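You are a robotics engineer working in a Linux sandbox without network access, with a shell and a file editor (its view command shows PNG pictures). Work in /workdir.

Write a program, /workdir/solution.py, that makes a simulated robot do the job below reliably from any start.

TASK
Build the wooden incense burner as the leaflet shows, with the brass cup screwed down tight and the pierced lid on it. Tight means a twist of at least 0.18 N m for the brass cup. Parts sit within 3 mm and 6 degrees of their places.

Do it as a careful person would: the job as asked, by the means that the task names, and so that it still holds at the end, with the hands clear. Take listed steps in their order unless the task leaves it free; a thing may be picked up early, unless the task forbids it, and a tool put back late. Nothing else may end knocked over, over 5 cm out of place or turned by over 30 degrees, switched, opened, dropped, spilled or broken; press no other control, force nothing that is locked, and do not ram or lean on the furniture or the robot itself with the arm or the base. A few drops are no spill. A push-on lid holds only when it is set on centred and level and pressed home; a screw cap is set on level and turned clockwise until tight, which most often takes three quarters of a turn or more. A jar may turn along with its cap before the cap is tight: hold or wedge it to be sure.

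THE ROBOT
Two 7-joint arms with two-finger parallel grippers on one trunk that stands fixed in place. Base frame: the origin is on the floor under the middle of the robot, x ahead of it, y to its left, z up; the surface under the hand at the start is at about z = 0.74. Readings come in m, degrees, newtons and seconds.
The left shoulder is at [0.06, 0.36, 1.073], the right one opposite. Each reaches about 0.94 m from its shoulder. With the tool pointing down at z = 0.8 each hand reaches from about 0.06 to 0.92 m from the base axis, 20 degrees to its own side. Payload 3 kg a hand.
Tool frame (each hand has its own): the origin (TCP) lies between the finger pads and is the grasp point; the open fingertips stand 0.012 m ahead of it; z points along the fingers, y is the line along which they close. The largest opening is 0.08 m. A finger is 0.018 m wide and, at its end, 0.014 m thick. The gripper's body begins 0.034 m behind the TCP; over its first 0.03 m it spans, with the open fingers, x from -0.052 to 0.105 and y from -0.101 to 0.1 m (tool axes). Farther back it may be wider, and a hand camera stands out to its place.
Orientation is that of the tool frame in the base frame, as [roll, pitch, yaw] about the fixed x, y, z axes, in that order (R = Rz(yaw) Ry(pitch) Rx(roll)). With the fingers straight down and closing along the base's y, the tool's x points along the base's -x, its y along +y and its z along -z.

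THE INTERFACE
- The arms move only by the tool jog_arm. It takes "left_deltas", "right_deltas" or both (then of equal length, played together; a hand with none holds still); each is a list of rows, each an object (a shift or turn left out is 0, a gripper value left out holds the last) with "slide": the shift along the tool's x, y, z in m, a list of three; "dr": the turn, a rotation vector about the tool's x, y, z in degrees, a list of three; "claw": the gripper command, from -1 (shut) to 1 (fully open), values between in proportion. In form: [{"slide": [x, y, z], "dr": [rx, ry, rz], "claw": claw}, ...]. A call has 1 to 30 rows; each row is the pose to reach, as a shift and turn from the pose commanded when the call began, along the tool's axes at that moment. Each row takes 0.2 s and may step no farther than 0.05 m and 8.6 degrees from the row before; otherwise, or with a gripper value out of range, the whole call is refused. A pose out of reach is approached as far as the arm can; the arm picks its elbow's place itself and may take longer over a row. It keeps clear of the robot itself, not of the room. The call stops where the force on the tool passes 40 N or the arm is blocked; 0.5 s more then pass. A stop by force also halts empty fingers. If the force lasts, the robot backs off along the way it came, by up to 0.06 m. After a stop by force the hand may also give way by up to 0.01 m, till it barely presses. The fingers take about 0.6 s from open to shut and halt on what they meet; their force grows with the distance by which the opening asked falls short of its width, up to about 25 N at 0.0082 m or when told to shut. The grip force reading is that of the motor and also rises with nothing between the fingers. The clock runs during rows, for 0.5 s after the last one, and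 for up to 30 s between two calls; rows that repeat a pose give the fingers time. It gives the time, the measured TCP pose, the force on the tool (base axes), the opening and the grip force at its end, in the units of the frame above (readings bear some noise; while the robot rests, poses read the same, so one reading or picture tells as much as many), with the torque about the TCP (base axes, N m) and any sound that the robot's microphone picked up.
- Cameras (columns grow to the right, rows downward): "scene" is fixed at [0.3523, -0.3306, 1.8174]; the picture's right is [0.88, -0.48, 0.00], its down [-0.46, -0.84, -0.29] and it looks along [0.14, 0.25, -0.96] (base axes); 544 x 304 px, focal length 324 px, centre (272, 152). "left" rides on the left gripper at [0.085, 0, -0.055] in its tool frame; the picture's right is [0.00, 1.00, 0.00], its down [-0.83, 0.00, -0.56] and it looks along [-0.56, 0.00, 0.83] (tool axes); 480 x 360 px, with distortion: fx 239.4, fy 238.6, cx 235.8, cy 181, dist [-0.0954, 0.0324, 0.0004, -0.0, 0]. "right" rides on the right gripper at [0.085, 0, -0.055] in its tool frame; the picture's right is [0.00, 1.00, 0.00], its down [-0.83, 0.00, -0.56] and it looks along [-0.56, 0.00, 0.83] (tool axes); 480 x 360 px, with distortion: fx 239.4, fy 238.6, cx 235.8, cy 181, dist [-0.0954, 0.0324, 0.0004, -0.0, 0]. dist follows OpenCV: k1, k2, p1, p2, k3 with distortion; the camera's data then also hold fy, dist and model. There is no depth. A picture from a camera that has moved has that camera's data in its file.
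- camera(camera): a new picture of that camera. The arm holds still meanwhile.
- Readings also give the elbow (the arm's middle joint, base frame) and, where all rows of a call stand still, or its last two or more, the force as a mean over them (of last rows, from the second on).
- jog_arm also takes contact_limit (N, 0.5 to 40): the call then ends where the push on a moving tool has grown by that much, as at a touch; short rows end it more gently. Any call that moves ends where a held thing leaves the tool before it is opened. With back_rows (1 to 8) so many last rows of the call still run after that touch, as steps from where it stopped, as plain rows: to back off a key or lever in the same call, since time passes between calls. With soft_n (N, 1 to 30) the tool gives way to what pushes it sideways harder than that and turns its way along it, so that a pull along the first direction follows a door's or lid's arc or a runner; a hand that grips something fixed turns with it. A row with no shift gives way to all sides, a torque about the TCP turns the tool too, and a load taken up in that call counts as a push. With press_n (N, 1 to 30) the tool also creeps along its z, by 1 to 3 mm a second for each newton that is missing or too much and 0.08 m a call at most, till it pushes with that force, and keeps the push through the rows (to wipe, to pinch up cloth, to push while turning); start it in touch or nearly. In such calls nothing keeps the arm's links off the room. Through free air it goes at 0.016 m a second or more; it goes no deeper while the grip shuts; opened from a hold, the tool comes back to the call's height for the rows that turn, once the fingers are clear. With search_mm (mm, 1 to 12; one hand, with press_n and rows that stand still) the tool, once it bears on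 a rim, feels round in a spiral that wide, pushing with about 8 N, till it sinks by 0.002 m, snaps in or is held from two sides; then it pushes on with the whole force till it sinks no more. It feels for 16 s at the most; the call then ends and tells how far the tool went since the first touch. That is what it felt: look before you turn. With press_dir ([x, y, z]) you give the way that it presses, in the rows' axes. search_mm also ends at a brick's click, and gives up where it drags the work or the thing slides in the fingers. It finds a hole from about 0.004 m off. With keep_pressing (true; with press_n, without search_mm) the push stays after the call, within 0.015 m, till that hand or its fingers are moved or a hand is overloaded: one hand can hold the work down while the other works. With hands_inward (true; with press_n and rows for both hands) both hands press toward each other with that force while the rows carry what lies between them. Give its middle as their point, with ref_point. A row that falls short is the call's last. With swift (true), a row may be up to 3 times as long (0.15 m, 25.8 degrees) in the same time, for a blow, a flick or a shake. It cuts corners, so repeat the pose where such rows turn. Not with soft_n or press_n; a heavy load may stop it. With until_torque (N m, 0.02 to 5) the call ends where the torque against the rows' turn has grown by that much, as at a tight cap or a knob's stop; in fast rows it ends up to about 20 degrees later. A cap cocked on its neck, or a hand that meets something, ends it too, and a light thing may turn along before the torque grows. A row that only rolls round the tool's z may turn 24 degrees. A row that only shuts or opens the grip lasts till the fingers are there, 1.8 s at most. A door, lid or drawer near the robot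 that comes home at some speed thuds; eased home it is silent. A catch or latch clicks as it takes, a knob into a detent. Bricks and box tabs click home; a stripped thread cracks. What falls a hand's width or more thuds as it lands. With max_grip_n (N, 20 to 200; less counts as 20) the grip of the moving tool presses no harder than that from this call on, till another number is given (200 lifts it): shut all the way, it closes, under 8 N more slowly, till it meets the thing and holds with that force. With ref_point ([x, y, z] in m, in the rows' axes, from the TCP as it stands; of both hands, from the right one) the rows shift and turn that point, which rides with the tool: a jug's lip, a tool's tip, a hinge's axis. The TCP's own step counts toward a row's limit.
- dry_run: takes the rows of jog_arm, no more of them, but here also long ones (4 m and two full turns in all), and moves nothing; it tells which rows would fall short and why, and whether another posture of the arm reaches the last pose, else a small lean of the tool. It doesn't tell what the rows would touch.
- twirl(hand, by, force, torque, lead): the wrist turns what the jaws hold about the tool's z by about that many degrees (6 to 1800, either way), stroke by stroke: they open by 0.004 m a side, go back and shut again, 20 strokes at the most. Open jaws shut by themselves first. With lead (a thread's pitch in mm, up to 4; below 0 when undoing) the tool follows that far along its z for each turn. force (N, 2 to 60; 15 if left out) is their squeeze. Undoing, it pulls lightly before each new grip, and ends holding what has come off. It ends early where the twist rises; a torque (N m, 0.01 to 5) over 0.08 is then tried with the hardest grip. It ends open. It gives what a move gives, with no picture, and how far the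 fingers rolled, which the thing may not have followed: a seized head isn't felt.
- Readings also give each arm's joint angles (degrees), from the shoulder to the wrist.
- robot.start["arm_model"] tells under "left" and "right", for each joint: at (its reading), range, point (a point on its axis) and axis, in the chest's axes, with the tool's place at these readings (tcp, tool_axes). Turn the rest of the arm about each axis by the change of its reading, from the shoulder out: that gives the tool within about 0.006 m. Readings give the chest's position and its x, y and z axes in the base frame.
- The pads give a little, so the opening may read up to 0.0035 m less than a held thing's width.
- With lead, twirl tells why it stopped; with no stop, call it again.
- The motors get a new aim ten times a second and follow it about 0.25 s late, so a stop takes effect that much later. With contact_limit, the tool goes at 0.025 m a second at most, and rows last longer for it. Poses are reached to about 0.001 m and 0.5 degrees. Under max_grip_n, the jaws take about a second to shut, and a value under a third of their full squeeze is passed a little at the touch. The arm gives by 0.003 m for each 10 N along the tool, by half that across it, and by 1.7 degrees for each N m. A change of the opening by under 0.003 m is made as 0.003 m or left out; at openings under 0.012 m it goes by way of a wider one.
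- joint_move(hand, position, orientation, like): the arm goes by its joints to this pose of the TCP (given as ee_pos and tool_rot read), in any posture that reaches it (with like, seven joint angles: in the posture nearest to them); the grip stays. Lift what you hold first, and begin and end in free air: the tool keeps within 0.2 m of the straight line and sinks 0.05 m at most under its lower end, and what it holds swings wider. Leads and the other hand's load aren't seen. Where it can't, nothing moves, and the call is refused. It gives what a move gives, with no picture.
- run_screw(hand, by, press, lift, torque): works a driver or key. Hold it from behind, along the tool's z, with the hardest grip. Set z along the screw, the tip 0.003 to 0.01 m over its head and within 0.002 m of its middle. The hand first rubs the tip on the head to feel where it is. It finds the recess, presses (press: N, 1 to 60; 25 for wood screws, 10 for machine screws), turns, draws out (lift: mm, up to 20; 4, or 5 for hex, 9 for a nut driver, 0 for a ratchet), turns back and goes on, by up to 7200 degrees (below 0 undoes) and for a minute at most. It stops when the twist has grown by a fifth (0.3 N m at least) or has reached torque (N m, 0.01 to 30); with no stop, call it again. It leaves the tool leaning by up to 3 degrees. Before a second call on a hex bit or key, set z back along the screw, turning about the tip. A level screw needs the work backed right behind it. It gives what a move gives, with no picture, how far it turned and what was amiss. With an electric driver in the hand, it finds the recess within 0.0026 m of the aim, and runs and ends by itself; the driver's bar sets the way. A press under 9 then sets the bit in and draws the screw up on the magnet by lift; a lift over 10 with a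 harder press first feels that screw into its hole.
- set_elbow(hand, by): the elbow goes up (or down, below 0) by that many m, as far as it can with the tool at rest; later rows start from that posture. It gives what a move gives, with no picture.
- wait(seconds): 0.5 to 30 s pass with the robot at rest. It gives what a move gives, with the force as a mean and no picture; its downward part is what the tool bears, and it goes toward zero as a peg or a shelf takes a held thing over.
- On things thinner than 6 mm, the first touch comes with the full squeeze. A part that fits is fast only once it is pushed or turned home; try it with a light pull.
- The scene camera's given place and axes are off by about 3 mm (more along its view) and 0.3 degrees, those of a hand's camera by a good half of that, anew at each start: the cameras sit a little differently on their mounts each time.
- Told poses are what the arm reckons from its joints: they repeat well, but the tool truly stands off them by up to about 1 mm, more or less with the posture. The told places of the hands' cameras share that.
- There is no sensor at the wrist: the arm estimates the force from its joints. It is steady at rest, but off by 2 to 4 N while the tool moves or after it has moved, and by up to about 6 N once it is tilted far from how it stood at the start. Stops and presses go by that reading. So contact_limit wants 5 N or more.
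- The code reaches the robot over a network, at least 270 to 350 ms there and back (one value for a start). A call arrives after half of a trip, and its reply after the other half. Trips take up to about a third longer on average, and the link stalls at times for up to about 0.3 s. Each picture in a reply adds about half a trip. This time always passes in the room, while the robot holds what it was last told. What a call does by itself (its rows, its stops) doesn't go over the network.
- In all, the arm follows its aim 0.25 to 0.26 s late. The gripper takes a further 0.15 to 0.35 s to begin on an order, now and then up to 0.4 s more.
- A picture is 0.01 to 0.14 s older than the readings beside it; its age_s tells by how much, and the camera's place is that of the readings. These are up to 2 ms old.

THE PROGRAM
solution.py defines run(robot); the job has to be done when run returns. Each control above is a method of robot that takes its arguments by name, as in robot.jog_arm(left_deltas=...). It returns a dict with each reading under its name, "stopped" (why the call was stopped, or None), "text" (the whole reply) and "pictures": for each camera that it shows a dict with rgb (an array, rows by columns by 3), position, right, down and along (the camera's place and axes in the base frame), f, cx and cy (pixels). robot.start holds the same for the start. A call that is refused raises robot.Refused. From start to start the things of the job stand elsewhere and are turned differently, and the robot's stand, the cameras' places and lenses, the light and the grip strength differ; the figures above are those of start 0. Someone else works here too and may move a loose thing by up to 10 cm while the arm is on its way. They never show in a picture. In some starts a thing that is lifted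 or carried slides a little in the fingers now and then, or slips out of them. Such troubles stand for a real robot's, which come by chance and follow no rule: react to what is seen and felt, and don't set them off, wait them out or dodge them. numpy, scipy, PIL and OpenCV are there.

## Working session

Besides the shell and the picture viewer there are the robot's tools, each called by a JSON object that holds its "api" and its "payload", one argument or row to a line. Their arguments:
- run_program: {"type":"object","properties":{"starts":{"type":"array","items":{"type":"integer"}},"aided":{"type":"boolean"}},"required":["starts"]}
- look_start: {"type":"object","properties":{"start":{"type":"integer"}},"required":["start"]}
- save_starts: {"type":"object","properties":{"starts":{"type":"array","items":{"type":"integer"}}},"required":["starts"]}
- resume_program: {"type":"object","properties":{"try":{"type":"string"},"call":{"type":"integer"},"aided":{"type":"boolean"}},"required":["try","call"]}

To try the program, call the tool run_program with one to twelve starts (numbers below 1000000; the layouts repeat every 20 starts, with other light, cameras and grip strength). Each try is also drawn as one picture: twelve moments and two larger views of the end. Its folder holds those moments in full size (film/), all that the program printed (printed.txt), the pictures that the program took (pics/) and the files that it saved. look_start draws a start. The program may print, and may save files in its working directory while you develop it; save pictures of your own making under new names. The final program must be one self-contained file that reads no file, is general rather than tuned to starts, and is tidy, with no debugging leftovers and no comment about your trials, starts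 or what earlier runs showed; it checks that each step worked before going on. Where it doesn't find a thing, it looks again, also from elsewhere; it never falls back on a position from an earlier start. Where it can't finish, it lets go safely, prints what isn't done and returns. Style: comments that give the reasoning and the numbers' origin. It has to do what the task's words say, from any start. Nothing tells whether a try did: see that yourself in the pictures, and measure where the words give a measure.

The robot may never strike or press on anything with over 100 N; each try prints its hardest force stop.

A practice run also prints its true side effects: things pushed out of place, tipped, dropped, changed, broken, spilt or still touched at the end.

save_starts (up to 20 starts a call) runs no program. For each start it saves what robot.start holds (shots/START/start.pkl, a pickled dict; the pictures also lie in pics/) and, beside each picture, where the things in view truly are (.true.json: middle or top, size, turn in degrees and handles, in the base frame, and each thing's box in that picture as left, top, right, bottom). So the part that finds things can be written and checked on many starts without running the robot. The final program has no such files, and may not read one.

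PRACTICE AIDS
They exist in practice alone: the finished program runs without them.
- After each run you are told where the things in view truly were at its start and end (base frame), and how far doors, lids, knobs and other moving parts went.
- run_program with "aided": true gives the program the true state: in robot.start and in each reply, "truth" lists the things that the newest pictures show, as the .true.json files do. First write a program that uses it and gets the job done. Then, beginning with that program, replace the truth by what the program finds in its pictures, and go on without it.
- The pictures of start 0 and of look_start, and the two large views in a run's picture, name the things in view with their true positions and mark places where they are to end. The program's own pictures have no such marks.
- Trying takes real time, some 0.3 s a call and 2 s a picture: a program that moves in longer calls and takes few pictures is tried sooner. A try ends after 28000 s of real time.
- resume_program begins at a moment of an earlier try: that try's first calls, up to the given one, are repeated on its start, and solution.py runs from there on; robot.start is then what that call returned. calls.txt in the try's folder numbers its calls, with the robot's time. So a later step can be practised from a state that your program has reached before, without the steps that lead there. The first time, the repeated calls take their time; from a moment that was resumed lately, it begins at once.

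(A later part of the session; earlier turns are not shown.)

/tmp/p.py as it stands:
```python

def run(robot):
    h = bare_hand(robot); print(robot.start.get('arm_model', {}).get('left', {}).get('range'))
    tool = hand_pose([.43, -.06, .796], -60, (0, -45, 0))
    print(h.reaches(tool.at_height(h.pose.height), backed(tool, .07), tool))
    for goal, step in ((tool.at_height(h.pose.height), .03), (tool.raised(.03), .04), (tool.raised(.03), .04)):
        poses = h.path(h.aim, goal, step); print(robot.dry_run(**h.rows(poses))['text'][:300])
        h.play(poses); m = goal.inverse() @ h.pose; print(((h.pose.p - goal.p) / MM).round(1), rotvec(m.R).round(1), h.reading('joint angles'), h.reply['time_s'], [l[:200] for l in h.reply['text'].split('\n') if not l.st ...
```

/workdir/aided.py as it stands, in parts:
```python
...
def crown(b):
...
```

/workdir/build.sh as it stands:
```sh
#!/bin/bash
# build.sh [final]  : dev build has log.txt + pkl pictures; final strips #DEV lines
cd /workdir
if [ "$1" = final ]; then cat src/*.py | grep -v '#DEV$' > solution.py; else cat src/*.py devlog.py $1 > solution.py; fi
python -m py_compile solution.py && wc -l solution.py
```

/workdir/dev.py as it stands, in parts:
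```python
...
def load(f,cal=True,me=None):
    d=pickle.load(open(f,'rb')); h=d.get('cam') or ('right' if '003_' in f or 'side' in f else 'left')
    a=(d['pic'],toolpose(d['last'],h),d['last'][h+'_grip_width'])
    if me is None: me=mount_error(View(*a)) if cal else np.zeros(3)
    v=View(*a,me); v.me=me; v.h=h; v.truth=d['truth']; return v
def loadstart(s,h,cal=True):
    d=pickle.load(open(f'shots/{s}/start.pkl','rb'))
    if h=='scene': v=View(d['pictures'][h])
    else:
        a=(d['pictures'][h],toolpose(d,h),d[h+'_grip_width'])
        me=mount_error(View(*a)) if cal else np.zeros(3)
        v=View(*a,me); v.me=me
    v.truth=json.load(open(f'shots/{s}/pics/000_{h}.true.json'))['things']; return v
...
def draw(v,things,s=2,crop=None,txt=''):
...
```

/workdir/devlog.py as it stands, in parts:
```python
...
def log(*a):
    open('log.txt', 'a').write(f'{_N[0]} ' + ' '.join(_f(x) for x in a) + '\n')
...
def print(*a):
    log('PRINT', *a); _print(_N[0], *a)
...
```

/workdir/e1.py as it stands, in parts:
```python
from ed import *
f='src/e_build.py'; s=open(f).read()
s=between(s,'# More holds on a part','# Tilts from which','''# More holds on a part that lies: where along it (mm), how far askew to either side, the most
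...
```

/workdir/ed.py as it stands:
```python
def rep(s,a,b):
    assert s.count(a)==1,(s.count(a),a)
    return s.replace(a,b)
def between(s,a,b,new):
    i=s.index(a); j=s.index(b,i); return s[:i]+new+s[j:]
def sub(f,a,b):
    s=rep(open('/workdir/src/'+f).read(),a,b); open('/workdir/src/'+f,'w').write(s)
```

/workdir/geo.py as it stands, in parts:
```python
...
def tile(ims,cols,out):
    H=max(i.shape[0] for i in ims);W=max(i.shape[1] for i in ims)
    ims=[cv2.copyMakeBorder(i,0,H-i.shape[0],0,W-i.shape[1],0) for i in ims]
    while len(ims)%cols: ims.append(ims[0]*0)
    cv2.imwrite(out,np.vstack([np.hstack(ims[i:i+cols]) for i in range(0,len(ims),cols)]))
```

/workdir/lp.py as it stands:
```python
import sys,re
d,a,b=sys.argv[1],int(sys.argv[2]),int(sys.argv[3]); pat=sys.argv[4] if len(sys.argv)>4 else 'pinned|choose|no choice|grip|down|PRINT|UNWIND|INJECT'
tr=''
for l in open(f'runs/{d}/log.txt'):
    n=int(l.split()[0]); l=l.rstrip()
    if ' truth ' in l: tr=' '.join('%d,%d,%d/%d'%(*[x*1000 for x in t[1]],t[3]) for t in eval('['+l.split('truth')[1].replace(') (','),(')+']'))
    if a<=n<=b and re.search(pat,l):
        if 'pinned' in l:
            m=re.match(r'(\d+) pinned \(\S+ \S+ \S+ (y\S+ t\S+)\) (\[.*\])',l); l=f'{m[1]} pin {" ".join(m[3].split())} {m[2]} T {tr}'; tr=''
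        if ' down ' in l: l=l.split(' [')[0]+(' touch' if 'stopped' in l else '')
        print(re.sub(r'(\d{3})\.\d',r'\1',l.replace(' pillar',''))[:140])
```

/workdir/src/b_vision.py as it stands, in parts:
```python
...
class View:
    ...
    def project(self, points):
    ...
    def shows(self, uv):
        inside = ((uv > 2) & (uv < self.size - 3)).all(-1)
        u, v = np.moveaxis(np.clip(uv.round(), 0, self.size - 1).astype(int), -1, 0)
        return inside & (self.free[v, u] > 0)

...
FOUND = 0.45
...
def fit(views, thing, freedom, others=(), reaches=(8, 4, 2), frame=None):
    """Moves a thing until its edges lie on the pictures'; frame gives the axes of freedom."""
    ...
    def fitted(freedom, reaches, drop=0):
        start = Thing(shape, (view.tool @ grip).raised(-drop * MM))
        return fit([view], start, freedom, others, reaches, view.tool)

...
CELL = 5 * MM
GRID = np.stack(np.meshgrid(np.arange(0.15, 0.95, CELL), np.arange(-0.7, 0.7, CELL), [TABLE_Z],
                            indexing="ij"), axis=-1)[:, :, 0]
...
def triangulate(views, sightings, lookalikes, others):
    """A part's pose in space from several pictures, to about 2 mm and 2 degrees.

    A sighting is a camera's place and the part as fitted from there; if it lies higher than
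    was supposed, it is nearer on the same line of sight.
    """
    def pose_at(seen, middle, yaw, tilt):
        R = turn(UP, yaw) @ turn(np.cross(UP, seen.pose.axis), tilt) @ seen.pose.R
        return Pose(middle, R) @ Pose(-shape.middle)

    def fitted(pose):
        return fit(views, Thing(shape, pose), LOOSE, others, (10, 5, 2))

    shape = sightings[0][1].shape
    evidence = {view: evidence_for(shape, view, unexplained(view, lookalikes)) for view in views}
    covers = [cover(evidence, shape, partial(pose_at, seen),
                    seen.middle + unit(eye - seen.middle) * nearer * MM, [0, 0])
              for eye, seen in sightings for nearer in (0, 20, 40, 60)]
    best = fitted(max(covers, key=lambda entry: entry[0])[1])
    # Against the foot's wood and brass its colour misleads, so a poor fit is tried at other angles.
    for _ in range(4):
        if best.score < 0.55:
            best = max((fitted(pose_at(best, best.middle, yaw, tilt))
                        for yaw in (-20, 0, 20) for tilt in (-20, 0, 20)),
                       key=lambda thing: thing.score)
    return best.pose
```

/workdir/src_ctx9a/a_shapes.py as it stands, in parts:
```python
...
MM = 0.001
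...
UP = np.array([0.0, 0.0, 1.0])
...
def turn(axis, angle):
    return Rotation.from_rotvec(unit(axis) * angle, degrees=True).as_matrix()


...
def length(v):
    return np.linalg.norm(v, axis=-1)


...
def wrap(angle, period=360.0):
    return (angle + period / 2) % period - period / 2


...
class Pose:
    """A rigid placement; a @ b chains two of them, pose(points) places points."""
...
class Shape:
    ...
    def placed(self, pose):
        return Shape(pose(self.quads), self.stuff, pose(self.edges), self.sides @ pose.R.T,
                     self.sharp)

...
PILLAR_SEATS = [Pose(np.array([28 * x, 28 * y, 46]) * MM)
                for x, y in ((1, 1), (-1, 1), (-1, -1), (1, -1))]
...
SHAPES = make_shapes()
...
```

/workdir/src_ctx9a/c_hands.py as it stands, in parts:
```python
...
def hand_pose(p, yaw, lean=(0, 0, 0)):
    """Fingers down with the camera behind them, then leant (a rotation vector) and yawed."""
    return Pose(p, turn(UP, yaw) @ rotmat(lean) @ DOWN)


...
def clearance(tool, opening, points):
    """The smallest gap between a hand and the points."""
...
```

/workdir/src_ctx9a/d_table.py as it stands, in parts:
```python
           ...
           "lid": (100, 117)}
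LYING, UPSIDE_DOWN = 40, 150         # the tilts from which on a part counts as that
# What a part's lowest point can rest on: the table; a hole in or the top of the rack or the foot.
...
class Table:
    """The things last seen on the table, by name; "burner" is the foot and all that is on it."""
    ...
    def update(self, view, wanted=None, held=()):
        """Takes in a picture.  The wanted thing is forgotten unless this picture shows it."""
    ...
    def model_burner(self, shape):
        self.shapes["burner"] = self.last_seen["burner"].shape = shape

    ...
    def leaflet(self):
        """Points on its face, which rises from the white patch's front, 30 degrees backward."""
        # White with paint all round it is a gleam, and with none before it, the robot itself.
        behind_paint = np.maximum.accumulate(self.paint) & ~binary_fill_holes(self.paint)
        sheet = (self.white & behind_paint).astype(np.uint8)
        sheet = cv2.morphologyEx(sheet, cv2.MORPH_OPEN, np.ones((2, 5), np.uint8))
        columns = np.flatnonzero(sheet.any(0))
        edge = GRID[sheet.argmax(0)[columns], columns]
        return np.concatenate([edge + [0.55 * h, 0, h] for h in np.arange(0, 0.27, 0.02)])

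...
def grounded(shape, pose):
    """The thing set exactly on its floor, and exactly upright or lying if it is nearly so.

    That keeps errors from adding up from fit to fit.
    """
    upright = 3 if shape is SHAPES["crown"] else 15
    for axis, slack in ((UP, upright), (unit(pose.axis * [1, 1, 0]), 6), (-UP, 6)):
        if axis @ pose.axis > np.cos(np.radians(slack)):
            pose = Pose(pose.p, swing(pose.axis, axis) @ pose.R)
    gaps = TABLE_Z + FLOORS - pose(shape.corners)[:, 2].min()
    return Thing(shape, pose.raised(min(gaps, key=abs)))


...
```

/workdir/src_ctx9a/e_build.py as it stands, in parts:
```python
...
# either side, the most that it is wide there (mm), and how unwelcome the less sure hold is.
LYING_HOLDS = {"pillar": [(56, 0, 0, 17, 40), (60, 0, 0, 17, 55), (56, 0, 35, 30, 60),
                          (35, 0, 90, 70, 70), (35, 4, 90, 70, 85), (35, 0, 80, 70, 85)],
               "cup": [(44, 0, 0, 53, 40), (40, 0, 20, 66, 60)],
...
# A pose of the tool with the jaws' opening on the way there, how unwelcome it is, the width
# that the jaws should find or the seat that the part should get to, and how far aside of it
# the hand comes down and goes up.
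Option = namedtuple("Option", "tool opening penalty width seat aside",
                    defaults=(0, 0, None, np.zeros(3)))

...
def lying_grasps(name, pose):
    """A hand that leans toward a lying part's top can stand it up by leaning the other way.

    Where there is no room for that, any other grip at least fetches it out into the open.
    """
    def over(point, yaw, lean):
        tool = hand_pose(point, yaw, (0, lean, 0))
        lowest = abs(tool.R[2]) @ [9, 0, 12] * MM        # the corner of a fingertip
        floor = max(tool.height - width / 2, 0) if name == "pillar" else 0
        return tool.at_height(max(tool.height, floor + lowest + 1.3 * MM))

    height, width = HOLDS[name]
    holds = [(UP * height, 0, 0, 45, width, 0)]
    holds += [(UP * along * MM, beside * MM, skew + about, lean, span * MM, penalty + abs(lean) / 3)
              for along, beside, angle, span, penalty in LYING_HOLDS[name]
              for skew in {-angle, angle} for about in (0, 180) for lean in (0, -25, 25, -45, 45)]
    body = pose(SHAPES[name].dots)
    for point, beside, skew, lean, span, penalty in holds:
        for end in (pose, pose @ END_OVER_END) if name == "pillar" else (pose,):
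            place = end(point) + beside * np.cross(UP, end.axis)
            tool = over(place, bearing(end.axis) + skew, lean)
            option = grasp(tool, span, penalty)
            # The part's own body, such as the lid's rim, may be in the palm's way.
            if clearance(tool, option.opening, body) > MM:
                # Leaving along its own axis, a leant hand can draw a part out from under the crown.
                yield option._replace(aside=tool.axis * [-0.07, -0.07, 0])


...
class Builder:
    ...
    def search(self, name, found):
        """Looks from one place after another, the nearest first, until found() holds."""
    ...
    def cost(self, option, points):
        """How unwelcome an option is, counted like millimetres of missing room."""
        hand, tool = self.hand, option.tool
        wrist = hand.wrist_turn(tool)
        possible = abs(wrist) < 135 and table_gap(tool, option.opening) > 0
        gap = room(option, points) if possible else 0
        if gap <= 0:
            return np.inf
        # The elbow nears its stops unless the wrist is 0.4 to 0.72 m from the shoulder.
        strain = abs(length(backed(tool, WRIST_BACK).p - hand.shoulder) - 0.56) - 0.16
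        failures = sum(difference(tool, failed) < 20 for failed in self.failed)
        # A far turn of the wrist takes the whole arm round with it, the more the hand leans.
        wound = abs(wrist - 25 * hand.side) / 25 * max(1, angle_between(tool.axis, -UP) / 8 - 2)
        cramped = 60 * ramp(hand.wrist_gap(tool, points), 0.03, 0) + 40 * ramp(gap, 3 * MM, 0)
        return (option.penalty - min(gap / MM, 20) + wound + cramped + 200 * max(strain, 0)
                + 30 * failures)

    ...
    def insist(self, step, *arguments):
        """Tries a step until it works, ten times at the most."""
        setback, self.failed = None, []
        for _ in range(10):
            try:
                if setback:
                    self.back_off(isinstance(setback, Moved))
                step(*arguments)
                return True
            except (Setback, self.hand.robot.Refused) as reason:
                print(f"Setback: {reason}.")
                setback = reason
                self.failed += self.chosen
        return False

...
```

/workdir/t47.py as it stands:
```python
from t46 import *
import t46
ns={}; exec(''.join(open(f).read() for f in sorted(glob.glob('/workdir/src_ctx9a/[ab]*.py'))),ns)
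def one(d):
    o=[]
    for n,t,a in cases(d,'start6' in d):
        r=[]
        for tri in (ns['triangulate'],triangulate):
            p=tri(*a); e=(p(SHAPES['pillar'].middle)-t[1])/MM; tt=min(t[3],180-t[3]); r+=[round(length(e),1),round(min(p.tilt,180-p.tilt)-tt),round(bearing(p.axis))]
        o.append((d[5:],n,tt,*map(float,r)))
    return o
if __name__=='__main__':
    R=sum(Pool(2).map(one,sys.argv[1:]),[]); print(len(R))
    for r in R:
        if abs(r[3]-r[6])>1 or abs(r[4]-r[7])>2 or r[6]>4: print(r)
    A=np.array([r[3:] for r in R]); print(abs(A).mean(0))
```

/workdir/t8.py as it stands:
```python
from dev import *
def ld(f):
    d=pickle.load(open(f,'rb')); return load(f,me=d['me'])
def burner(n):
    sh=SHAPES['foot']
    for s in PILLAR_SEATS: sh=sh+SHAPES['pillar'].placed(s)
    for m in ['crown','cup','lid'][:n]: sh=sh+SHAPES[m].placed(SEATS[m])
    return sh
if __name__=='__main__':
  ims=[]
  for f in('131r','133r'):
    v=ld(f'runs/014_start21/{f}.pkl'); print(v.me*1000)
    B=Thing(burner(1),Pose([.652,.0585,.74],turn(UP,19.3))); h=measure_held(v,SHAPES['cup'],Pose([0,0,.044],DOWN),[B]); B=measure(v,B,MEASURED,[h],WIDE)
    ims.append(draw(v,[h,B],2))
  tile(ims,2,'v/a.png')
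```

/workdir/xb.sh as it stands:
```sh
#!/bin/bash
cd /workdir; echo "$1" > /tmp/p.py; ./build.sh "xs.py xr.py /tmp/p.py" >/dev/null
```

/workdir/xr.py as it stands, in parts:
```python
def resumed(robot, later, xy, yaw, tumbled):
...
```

```bash
cd /workdir && PYTHONPATH=. python - <<'E'
from ed import *
f='/workdir/src/b_vision.py'; s=open(f).read()
i=s.index("    best = fitted(max(covers")
s=s[:i]+'''    first = best = fitted(max(covers, key=lambda entry: entry[0])[1])
    # Against the foot's wood and brass its colour misleads, so a poor fit is tried at other angles.
    for _ in range(6):
        if best.score > FOUND + 0.1:
            return best.pose
        best = max((fitted(pose_at(best, best.middle, yaw, tilt))
                    for yaw in (-20, 0, 20) for tilt in (-20, 0, 20)), key=lambda fit: fit.score)
    return first.pose


'''.replace("key=lambda fit: fit.score","key=lambda one: one.score")
open(f,'w').write(s)
E
tail -c 200 src_ctx9a/b_vision.py | cat -A | tail -4; timeout 570 python t47.py runs/062_* runs/061_*
```

```text
    _, pose = max(covers, key=lambda entry: entry[0])$
    return fit(views, Thing(shape, pose), LOOSE, others, (10, 5, 2)).pose$
$
$
171
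('062_start13', 84, 90, 4.5, -4.0, -28.0, 4.5, -4.0, -28.0)
('062_start4', 36, 90, 6.7, -20.0, 112.0, 6.7, -20.0, 112.0)
('062_start6', 144, 33, 1.7, 3.0, 71.0, 0.8, -1.0, 68.0)
('062_start6', 160, 33, 9.1, 23.0, 50.0, 1.3, 0.0, 68.0)
('062_start6', 176, 33, 10.9, 23.0, 41.0, 1.5, 0.0, 68.0)
('062_start6', 195, 33, 7.9, 15.0, 92.0, 0.3, -1.0, 68.0)
('062_start6', 211, 33, 12.1, 29.0, 42.0, 1.5, 0.0, 68.0)
('062_start6', 230, 33, 7.9, 20.0, 79.0, 0.6, -1.0, 68.0)
('062_start6', 265, 33, 3.6, 8.0, 67.0, 0.4, -1.0, 67.0)
('062_start6', 281, 33, 11.2, 22.0, 40.0, 1.3, 0.0, 68.0)
('061_start2', 36, 90, 5.9, -3.0, 10.0, 5.9, -3.0, 10.0)
('061_start2', 230, 90, 2.7, -4.0, 40.0, 20.2, -3.0, 38.0)
('061_start3', 92, 90, 5.8, -7.0, 42.0, 5.8, -7.0, 42.0)
('061_start9', 112, 90, 4.3, -8.0, 80.0, 4.3, -8.0, 80.0)
('061_start9', 293, 90, 4.8, -7.0, 128.0, 4.8, -7.0, 128.0)
[ 2.    2.12 76.1   1.78  1.3  76.45]
```

```bash
cd /workdir && grep -n "LYING\b" src/*.py | cut -c1-170; PYTHONPATH=. python - <<'E'
from ed import *
sub('d_table.py','LYING, UPSIDE_DOWN = 40, 150 ','LYING, UPSIDE_DOWN = 15, 150 ')
sub('d_table.py','upright = 3 if shape is SHAPES["crown"] else 15','upright = 3 if shape is SHAPES["crown"] else LYING')
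sub('e_build.py','''LYING_HOLDS = {"pillar": [(56, 0, 0, 17, 40), (60, 0, 0, 17, 55), (56, 0, 35, 30, 60),
                          (35, 0, 90, 70, 70), (35, 4, 90, 70, 85), (35, 0, 80, 70, 85)],''','''LYING_HOLDS = {"pillar": [(56, 0, 0, 17, 40), (35, 0, 0, 16, 50), (60, 0, 0, 17, 55),
                          (56, 0, 35, 30, 60), (35, 0, 90, 70, 70), (35, 4, 90, 70, 85),
                          (35, 0, 80, 70, 85)],''')
E
cat xs.py; head -5 runs/062_start6/calls.txt; sed -n 130,137p runs/062_start6/calls.txt | cut -c1-200
```

```text
src/d_table.py:10:LYING, UPSIDE_DOWN = 40, 150         # the tilts from which on a part counts as that
src/e_build.py:56:    if pose.tilt > LYING:
src/e_build.py:224:        hemmed_in = any(stray.pose.tilt > LYING and length(stray.middle - part.middle) < 0.08
src/e_build.py:326:        lying = thing.pose.tilt > LYING and name != "crown"
src/e_build.py:354:            fallen = known and name != "crown" and (name == "pillar" or known.pose.tilt > LYING)

def show(tag, r, h='left', near=None):
    if 'time_s' in r: print(tag, r['time_s'], r[h+'_ee_pos'], r[h+'_tool_rot'], 'F', r[h+'_wrist_force'], r[h+'_moment'], 'w', r[h+'_grip_width'], r[h+'_grip_force'], [l[:90] for l in r['text'].split('\n') if l.startswith(('heard','stopped'))])
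    for t in r.get('truth') or []:
        if near is not None and np.linalg.norm(np.subtract(t['centre'][:2], near)) < 0.1: print('    ', tag, t['name'], t['centre'], t['yaw'], t['tilt'])
def bare_hand(robot, name='left'):
    h = Hand.__new__(Hand); h.robot, h.name, h.reply, h.side = robot, name, robot.start, 1 if name=='left' else -1
    h.shoulder = np.array([.06,.36*h.side,1.073]); h.aim, h.samples = h.pose, 1
    return h
1 3.1 s jog_arm
2 4.6 s jog_arm
3 4.9 s camera
4 9.2 s jog_arm
5 9.5 s dry_run
130 228.5 s dry_run
131 230.8 s jog_arm
132 232.2 s jog_arm
133 233.7 s jog_arm
134 236.1 s jog_arm
135 236.5 s camera
136 239.6 s jog_arm
137 241.9 s jog_arm
```

```bash
cd /workdir && cat >> xr.py <<'E'
def pillars(robot, xy, yaw, filled, hand=0):
    b = resumed(robot, ['crown', 'cup', 'screwing', 'lid'], xy, yaw, ['pillar'])
    b.holes = [s for k, s in enumerate(PILLAR_SEATS) if k not in filled]; b.counted = False; b.hand = b.hands[hand]
    b.table.model_burner(sum((SHAPES['pillar'].placed(PILLAR_SEATS[k]) for k in filled), SHAPES['foot']))
    return b
E
./xb.sh "
def run(robot):
    b = pillars(robot, (.4888, .128), -20.7, (0, 3))
    print(b.insist(b.advance), b.todo()); b.hand.park()
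"
```

```text
(no output)
```

{"api": "resume_program", "payload": {
  "try": "062_start6",
  "call": 135,
  "aided": true
}}

```text
start 6: the program ran to its end; ended at 431 s after 93 calls; force stops 0; side effects: none; picture: runs/063_start6/film.png
truly, at the start (base frame, m): burner foot middle [0.489, 0.129, 0.806], turned 159.0 degrees; brass pillar middle [0.643, 0.402, 0.791], turned -91.0 degrees; brass pillar middle [0.642, 0.356, 0.791], turned -91.0 degrees; brass pillar middle [0.641, 0.31, 0.791], turned -91.0 degrees; brass pillar middle [0.64, 0.264, 0.791], turned -91.0 degrees; burner crown middle [0.578, -0.109, 0.77], turned 136.0 degrees; pierced lid middle [0.434, -0.281, 0.766], turned 33.0 degrees; brass cup middle [0.753, -0.148, 0.766], turned -170.0 degrees
truly, at the end (base frame, m): burner foot middle [0.489, 0.128, 0.806], turned 159.0 degrees; brass pillar middle [0.643, 0.402, 0.791], turned -91.0 degrees; brass pillar middle [0.453, 0.112, 0.821], turned -10.0 degrees; brass pillar middle [0.525, 0.145, 0.821], turned -127.0 degrees; brass pillar middle [0.505, 0.092, 0.821], turned -122.0 degrees; burner crown middle [0.578, -0.109, 0.77], turned 136.0 degrees; pierced lid middle [0.434, -0.281, 0.766], turned 33.0 degrees; brass cup middle [0.753, -0.148, 0.766], turned -170.0 degrees; pillar rack middle [0.642, 0.333, 0.753], turned -91.0 degrees
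87 True ['pillar', 'crown', 'cup', 'screwing', 'lid']
```

```bash
cd /workdir && python lp.py 063_start6 0 100; echo; python lp.py 062_start0 470 495 '.' | cut -c1-200 | grep -v -E 'hyp|truth'; echo; python lp.py 062_start10 225 275 'PRINT|INJECT|pinned|count|>>|grip|down|choose|way'; sed -n 485,490p runs/062_start0/calls.txt
```

```text
12 pin [489 194 770] y-99.5 t32.4 T 489,195,771/33
13 choose left 10.0 132 (493 205 761 y67.6 t135) 7
20 grip 0.0159 (-19.1 0.4 7.9 y-183 t102)
21 no choice left 0
22 choose left -29.7 18 (470 340 760 y-30.1 t134) 129
25 down (470 339 760 y-30.3 t135)
37 pin [446 349 747] y-215 t88.6 T 446,350,748/90
38 choose left -18.2 13 (463 337 756 y-35.3 t135) 141
45 grip 0.0159 (-15.3 -0.2 -4.6 y-177 t45.0)
47 choose left -17.6 37 (390 -60.0 796 y-60.0 t135) 172
49 down (390 -60.6 796 y-60.1 t134)
57 UNWIND [-57.7, -32.0, 35.0, 149, 20.5, 59.4, -37.7]
63 pin [394 -67.4 775] y-34.5 t0.5 T 394,-67,775/180
64 choose left -19.7 32 (393 -67.5 796 y-64.5 t0.0) 52
71 grip 0.0157 (-0.4 -0.4 55.9 y-29.9 t0.1)
73 choose left -6.7 79 (452 112 841 y1.8 t0.1) 6
76 choose left -6.0 79 (452 112 841 y1.7 t0.3) 6
87 PRINT True ['pillar', 'crown', 'cup', 'screwing', 'lid']

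470 push [-2.5, 1.7, 8.5] None
471 held (542 -87.0 786 y-128 t0.3)s0.56 (0.6 -0.1 54.8 y-0.0 t0.3)
471 compare (507 -105 739 y-15.9 t0.3)s0.87 off [-0.   0.9 -1.1]
474 sits (506 -106 739 y-15.9 t0.2)s0.82 (542 -87.0 786 y-15.6 t0.1)s0.69 off [ 0.2  0.6 -1. ] 0.07
478 table rack crown(662 -283 740 y38.0 t0.0)s0.91 burner(508 -104 739 y-16.2 t0.1)s0.83 lid cup(725 -188 747 y88.4 t90.0)s0.61 racked []
480 table rack crown(662 -283 739 y38.1 t0.0)s0.91 burner(508 -105 740 y-16.3 t0.1)s0.88 lid cup(725 -189 747 y88.4 t90.0)s0.54 racked [0.61
482 table rack burner crown(662 -284 739 y38.1 t0.0)s0.85 lid cup(725 -191 748 y88.5 t90.0)s0.52 racked [0.61]
482 pin [ 726 -154 747] y-92.0 t86.1 T 725,-154,749/90
483 choose right 34.6 24 (727 -133 753 y87.4 t0.0) 44
487 close (726 -119 748 y-91.6 t90.0)s0.65
489 PRINT Setback: the right hand has met something.
492 table None rack burner crown lid cup(726 -118 747 y-91.6 t90.0)s0.60 racked [0.61]
495 table rack crown(662 -283 739 y38.0 t0.0)s0.91 burner lid cup(725 -188 747 y88.9 t90.0)s0.59 racked []

229 grip 0.016 (0.2 -0.3 56.3 y-125 t0.0)
231 choose left -7.5 26 (516 -198 842 y-70.1 t0.1) 6
231 way 304@136 281@136 258@136 235@136 213@136 192@136 171@136 151@136 132@136 116@136 102@136 93@136 90@136 90@136 90@136 90@136 90@136 73
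234 choose left -6.1 25 (516 -198 840 y-70.7 t0.1) 6
234 way 133@136 116@136 103@135 93@135 90@135 90@135 90@135 90@135 90@135 73@135 60@135 54@135 54@135
235 INJECT 3 (429 -173 875 y-70.7 t0.2)
235 PRINT Setback: INJECTED slip.
242 count (517 -159 740 y42.3 t0.1)s0.76 [0.77 0.   0.   0.73] [np.float64(0.6), np.float64(4.5), np.float64(4.1), np.float64(0.7)]
248 pin [ 426 -159 743] y73.4 t89.4 T 428,-159,749/90
251 choose right 55.9 -33 (420 -179 753 y38.4 t0.0) 42
258   >> jog_arm heard: thud, thud, thud, thud
258 grip 0.016 (11.4 -7.4 4.9 y-35.0 t90.0)
260 choose right -23.3 120 (430 -460 753 y-210 t0.1) 101
262 down (430 -460 753 y-209 t0.3) touch
274 pin [ 408 -450 748] y-193 t88.9 T 409,-450,748/90 133,218,748/90 449,-61,749/90
275 choose right -17.2 -44 (428 -455 756 y-13.7 t135) 99
485 949.8 s jog_arm
486 952.2 s jog_arm
487 952.5 s camera
488 953.7 s jog_arm
489 956.2 s jog_arm
490 957.5 s jog_arm
```

```bash
cd /workdir && sed -n 254,260p runs/062_start10/calls.txt; ./xb.sh "
def run(robot):
    show('start', robot.start, 'right')
    show('pic', robot.camera(camera='right'), 'right', (.47, -.16))
    w = robot.start['right_grip_width']
    r = robot.jog_arm(right_deltas=[{'claw': o / .04 - 1} for o in [*np.arange(w - .004, .012, -.004), 0]])
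    show('shut', r, 'right', (.47, -.16))
    r = robot.jog_arm(right_deltas=[{'slide': [0, 0, -.01 * k]} for k in range(1, 14)])
    show('up', r, 'right')
    show('pic', robot.camera(camera='right'), 'right', (.47, -.16))
"
```

```text
254 496.9 s jog_arm
255 497.2 s camera
256 498.5 s jog_arm
257 500.6 s jog_arm
258 502.2 s jog_arm
259 504.7 s jog_arm
260 507.6 s dry_run
```

{"api": "resume_program", "payload": {
  "try": "062_start10",
  "call": 257,
  "aided": true
}}

```text
start 10: the program ran to its end; ended at 509 s after 4 calls; force stops 0; side effects: burner pillar is still touched; picture: runs/064_start10/film.png
truly, at the start (base frame, m): burner foot middle [0.519, -0.16, 0.806], turned -48.0 degrees; brass pillar middle [0.594, 0.19, 0.791], turned -82.0 degrees; brass pillar middle [0.6, 0.144, 0.791], turned -82.0 degrees; brass pillar middle [0.606, 0.099, 0.791], turned -82.0 degrees; brass pillar middle [0.613, 0.053, 0.791], turned -82.0 degrees; burner crown middle [0.452, 0.139, 0.77], turned 57.0 degrees; pierced lid middle [0.778, -0.317, 0.766], turned 156.0 degrees; brass cup middle [0.4, -0.318, 0.766], turned -20.0 degrees; pillar rack middle [0.603, 0.121, 0.753], turned -82.0 degrees; leaflet middle [0.836, -0.022, 0.873], turned -84.0 degrees
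truly, at the end (base frame, m): burner foot middle [0.523, -0.162, 0.806], turned -44.0 degrees; brass pillar middle [0.594, 0.19, 0.791], turned -82.0 degrees; brass pillar middle [0.435, -0.158, 0.878], turned 149.0 degrees; brass pillar middle [0.536, -0.133, 0.822], turned 87.0 degrees; brass pillar middle [0.563, -0.161, 0.821], turned 49.0 degrees; burner crown middle [0.452, 0.139, 0.77], turned 57.0 degrees; pierced lid middle [0.778, -0.317, 0.766], turned 156.0 degrees; brass cup middle [0.4, -0.318, 0.766], turned -20.0 degrees; pillar rack middle [0.603, 0.121, 0.753], turned -82.0 degrees; leaflet middle [0.836, -0.022, 0.873], turned -84.0 degrees
0 start 500.6 [0.4216, -0.1785, 0.7535] [179.9, 0.0, -141.5] F [-0.3, -1.3, 0.4] [0.07, 0.01, 0.01] w 0.05 0.0 []
0      pic burner foot [0.519, -0.16, 0.806] -48.0 0
0      pic brass pillar [0.428, -0.159, 0.749] 164.0 90
0      pic brass pillar [0.521, -0.12, 0.821] 64.0 0
0      pic brass pillar [0.559, -0.162, 0.821] 45.0 180
0 shut 505.3 [0.4214, -0.1785, 0.7534] [179.9, 0.0, -141.2] F [-1.4, -1.1, -1.8] [0.14, 0.06, 0.08] w 0.0158 25.5 []
0      shut burner foot [0.523, -0.162, 0.806] -44.0 0
0      shut brass pillar [0.435, -0.159, 0.748] 149.0 90
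0      shut brass pillar [0.536, -0.133, 0.822] 87.0 31
0      shut brass pillar [0.563, -0.161, 0.821] 49.0 180
0 up 508.7 [0.4211, -0.1781, 0.8834] [179.9, -0.1, -141.2] F [-0.9, 0.4, -2.7] [-0.15, 0.06, 0.02] w 0.0158 25.5 []
0      pic burner foot [0.523, -0.162, 0.806] -44.0 0
0      pic brass pillar [0.435, -0.158, 0.878] 149.0 90
0      pic brass pillar [0.536, -0.133, 0.822] 87.0 31
0      pic brass pillar [0.563, -0.161, 0.821] 49.0 180
```

```bash
cd /workdir && PYTHONPATH=. python - <<'E'
from ed import *
sub('e_build.py','''# that the jaws should find or the seat that the part should get to, and how far aside of it
# the hand comes down and goes up.
Option = namedtuple("Option", "tool opening penalty width seat aside",
                    defaults=(0, 0, None, np.zeros(3)))''','''# that the jaws should find or the seat that the part should get to, how far aside of it the
# hand comes down and goes up, and the points to which the closing jaws would swing the part.
Option = namedtuple("Option", "tool opening penalty width seat aside sweep",
                    defaults=(0, 0, None, np.zeros(3), ()))''')
sub('e_build.py','''                # Leaving along its own axis, a leant hand can draw a part out from under the crown.
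                yield option._replace(aside=tool.axis * [-0.07, -0.07, 0])''','''                swung = Pose(place, turn(UP, wrap(skew, 90)))(body - place)
                # Leaving along its own axis, a leant hand can draw a part out from under the crown.
                yield option._replace(aside=tool.axis * [-0.07, -0.07, 0],
                                      sweep=swung[length(swung - body) > 8 * MM])''')
sub('e_build.py','''        return (option.penalty - min(gap / MM, 20) + wound + cramped + 200 * max(strain, 0)
                + 30 * failures)''','''        # A knock against the foot can jolt the pillars out of it.
        knocks = len(option.sweep) and KDTree(points).query(option.sweep)[0].min() < 4 * MM
        return (option.penalty - min(gap / MM, 20) + wound + cramped + 200 * max(strain, 0)
                + 30 * failures + 100 * knocks)''')
E
grep -n "def wrap" -A4 src/a_shapes.py; ./xb.sh "
def run(robot):
    b = pillars(robot, (.517, -.159), 42.3, (0, 3))
    print(b.insist(b.advance), b.todo()); b.hand.park()
"; sed -n 236,243p runs/062_start10/calls.txt;  python t32.py 062_start0:482 062_start0:487 062_start0:492; grep -E '^(48[3-9]|49[0-9]) ' runs/062_start0/log.txt | grep -v table | cut -c1-250
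```

```text
49:def wrap(angle, period=360.0):
50-    return (angle + period / 2) % period - period / 2
51-
52-
53-def bearing(v):
236 456.7 s jog_arm
237 458.2 s jog_arm
238 460.7 s jog_arm
239 461.0 s camera
240 464.5 s jog_arm
241 465.9 s jog_arm
242 466.2 s camera
243 469.2 s jog_arm
483 choose right 34.6 24 (727.2 -133.6 753.3 y87.4 t0.0) 44
487 close pillar (726.8 -119.3 748.6 y-91.6 t90.0)s0.65
489 PRINT Setback: the right hand has met something.
492 truth ('pillar', [0.725, -0.154, 0.749], 179.0, 90)
495 truth ('pillar', [0.725, -0.154, 0.749], 179.0, 90)
497 truth ('pillar', [0.725, -0.154, 0.749], 179.0, 90)
499 truth ('pillar', [0.725, -0.154, 0.749], 179.0, 90)
499 pinned (727.4 -119.7 747.0 y-91.6 t88.4) [ 726.3 -154.7  747.9] (727.4 -119.7 748.5 y-91.9 t90.0)s0.00
```

{"api": "resume_program", "payload": {
  "try": "062_start10",
  "call": 242,
  "aided": true
}}

```text
start 10: the program ran to its end; ended at 660 s after 90 calls; force stops 0; side effects: none; picture: runs/065_start10/film.png
truly, at the start (base frame, m): burner foot middle [0.519, -0.16, 0.806], turned -48.0 degrees; brass pillar middle [0.594, 0.19, 0.791], turned -82.0 degrees; brass pillar middle [0.6, 0.144, 0.791], turned -82.0 degrees; brass pillar middle [0.606, 0.099, 0.791], turned -82.0 degrees; brass pillar middle [0.613, 0.053, 0.791], turned -82.0 degrees; burner crown middle [0.452, 0.139, 0.77], turned 57.0 degrees; pierced lid middle [0.778, -0.317, 0.766], turned 156.0 degrees; brass cup middle [0.4, -0.318, 0.766], turned -20.0 degrees; pillar rack middle [0.603, 0.121, 0.753], turned -82.0 degrees; leaflet middle [0.836, -0.022, 0.873], turned -84.0 degrees
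truly, at the end (base frame, m): burner foot middle [0.519, -0.16, 0.806], turned -48.0 degrees; brass pillar middle [0.594, 0.19, 0.791], turned -82.0 degrees; brass pillar middle [0.517, -0.2, 0.821], turned 112.0 degrees; brass pillar middle [0.521, -0.12, 0.821], turned 64.0 degrees; brass pillar middle [0.559, -0.162, 0.821], turned 45.0 degrees; burner crown middle [0.452, 0.139, 0.77], turned 57.0 degrees; pierced lid middle [0.778, -0.317, 0.766], turned 156.0 degrees; brass cup middle [0.4, -0.318, 0.766], turned -20.0 degrees
84 True ['pillar', 'crown', 'cup', 'screwing', 'lid']
```

View /workdir/v/a.png

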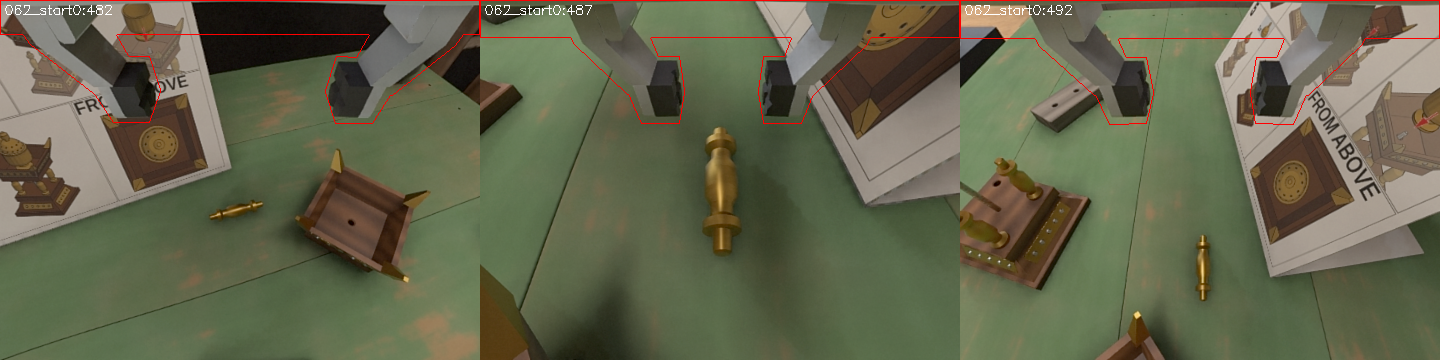

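```bash
cd /workdir && cat > t48.py <<'E'
from t10 import *
T=Table(); T.sought=set()
for f in sorted(glob.glob('runs/062_start0/*.pkl')):
    if int(f[-8:-5])<=482 and re.search(rf'^{int(f[-8:-5])} table',open('runs/062_start0/log.txt').read(),re.M): v=ld(f); T.update(v)
L=T.leaflet(); v=ld('runs/062_start0/487r.pkl'); print([t for t in v.truth if 'leaf' in t['name']])
tool=hand_pose([.7272,-.1336,.7533],87.4); print(clearance(tool,.037,L))
ims=[]
for n in (482,487,492):
    v=ld(f'runs/062_start0/{n}r.pkl'); im=draw(v,[],1)[::-1,::-1].copy()
    for u in v.project(L):
        if v.shows(u[None])[0]: cv2.circle(im,tuple(int(x) for x in u),1,(255,0,0),-1)
    ims.append(im[::-1,::-1].copy())
tile(ims,3,'v/a.png')
E
python t48.py; python lp.py 065_start10 0 100
```

```text
[{'name': 'leaflet', 'centre': [0.872, 0.051, 0.873], 'size': [0.42, 0.193, 0.265], 'yaw': -85.0, 'tilt': 0, 'foot_top_z': [0.74, 1.005]}]
0.007299999999999945
12 pin [ 426 -158 751] y-106 t88.0 T 428,-159,749/90
13 choose right 70.1 -90 (426 -158 756 y-16.6 t25.0) 46
20 grip 0.0695 (-0.6 34.8 8.9 y89.9 t89.9)
21 no choice right 0
22 choose right -31.6 -103 (550 -380 756 y-60.0 t24.8) 61
24 down (550 -380 756 y-59.9 t24.8)
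36 pin [ 550 -380 749] y-149 t88.2 T 551,-382,748/90
37 choose right -18.3 -13 (568 -370 756 y30.5 t135) 145
44 grip 0.0158 (-15.3 -0.5 -4.6 y-183 t45.0)
46 choose right -24.9 -21 (630 -300 795 y30.0 t135) 198
48 down (630 -299 797 y30.1 t134)
56 UNWIND [-7.4, -27.2, -13.4, 150, -7.3, 56.3, -15.2]
62 pin [ 636 -296 778] y12.6 t0.2 T 638,-298,775/180
63 choose right -19.9 -24 (636 -297 796 y27.6 t0.0) 54
70 grip 0.0158 (0.1 -0.3 56.3 y15.1 t0.4)
72 choose right -8.1 0 (516 -198 843 y65.0 t0.5) 6
75 choose right -7.1 0 (517 -197 842 y65.0 t0.6) 6
84 PRINT True ['pillar', 'crown', 'cup', 'screwing', 'lid']
```

View /workdir/v/a.png

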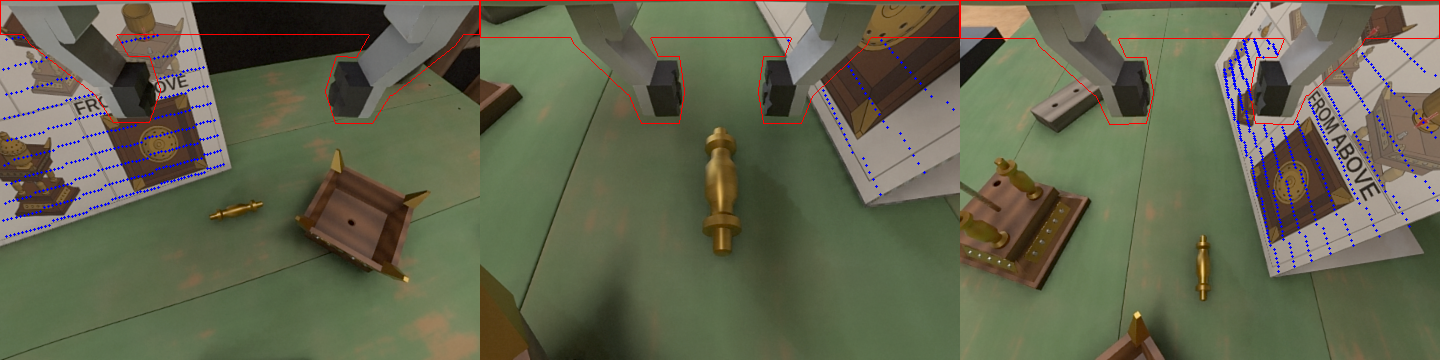

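```bash
cd /workdir && cat > t49.py <<'E'
from t10 import *
ims=[]
L=Pose([.872,.051,.74],turn(UP,5))
for v in [loadstart(0,'scene'),ld('runs/062_start0/492r.pkl'),ld('runs/062_start0/482r.pkl')]:
    im=(255*(v.rgb[:,:,::-1]/255)**0.7).astype(np.uint8).copy()
    for k,c in ((.364,(0,0,255)),(.55,(255,0,0))):
        for y in (-.21,.21):
            for u in v.project(L(np.array([[-.0965+k*h,y,h] for h in np.linspace(0,.265,20)]))):
                if abs(u).max()<2000: cv2.circle(im,tuple(int(x) for x in u),1,c,-1)
    ims.append(cv2.resize(im,(640,420)))
tile(ims,3,'v/a.png')
E
python t49.py; python - <<'E'
import json,glob
for f in sorted(glob.glob('/workdir/shots/*/pics/000_scene.true.json'))[:20]:
    print([ (t['size'],t['yaw']) for t in json.load(open(f))['things'] if t['name']=='leaflet'],end=' ')
E
```

```text
[([0.42, 0.193, 0.265], -85.0)] [] [([0.42, 0.193, 0.265], -84.0)] [] [] [([0.42, 0.193, 0.265], -91.0)] [([0.42, 0.193, 0.265], -96.0)] [] [([0.42, 0.193, 0.265], -88.0)] [([0.42, 0.193, 0.265], -94.0)] [] [([0.42, 0.193, 0.265], -86.0)] [([0.42, 0.193, 0.265], -90.0)] [] [([0.42, 0.193, 0.265], -87.0)] [] [] [([0.42, 0.193, 0.265], -91.0)] [] [([0.42, 0.193, 0.265], -85.0)] 
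```

View /workdir/v/a.png

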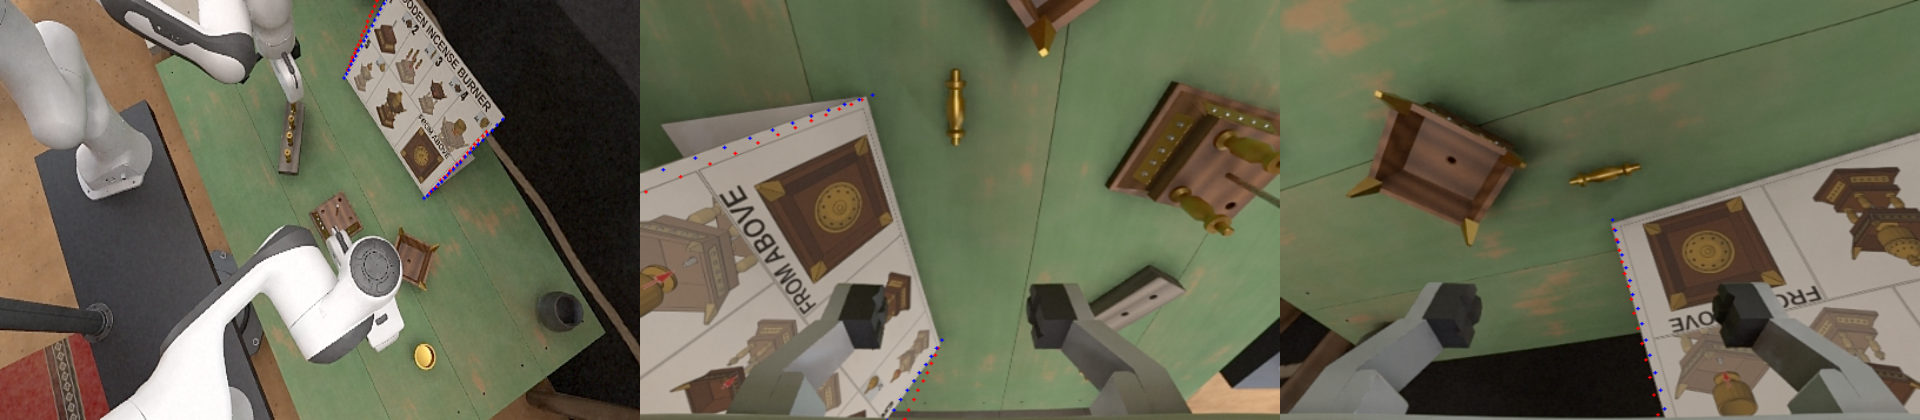

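```bash
cd /workdir && PYTHONPATH=. python - <<'E'
from ed import *
sub('d_table.py','''        edge = GRID[sheet.argmax(0)[columns], columns]
        return np.concatenate([edge + [0.55 * h, 0, h] for h in np.arange(0, 0.27, 0.02)])''','''        edge = GRID[sheet.argmax(0)[columns], columns] - [2 * CELL, 0, 0]    # lost to the grid
        return np.concatenate([edge + [0.55 * h, 0, h] for h in np.arange(0, 0.27, 0.012)])''')
sub('e_build.py','''        """Tries a step until it works, ten times at the most."""
        setback, self.failed = None, []
        for _ in range(10):''','''        """Tries a step until it works, fifteen times at the most."""
        setback, self.failed = None, []
        for _ in range(15):''')
E
python t48.py; sed -i "s/^WHICH = .*/WHICH = {('crown', 0), ('cup', 0), ('lid', 0)}; STOP = False/" xk.py; ./build.sh xk.py
```

```text
[{'name': 'leaflet', 'centre': [0.872, 0.051, 0.873], 'size': [0.42, 0.193, 0.265], 'yaw': -85.0, 'tilt': 0, 'foot_top_z': [0.74, 1.005]}]
-0.0013743330849456392
2101 solution.py
```

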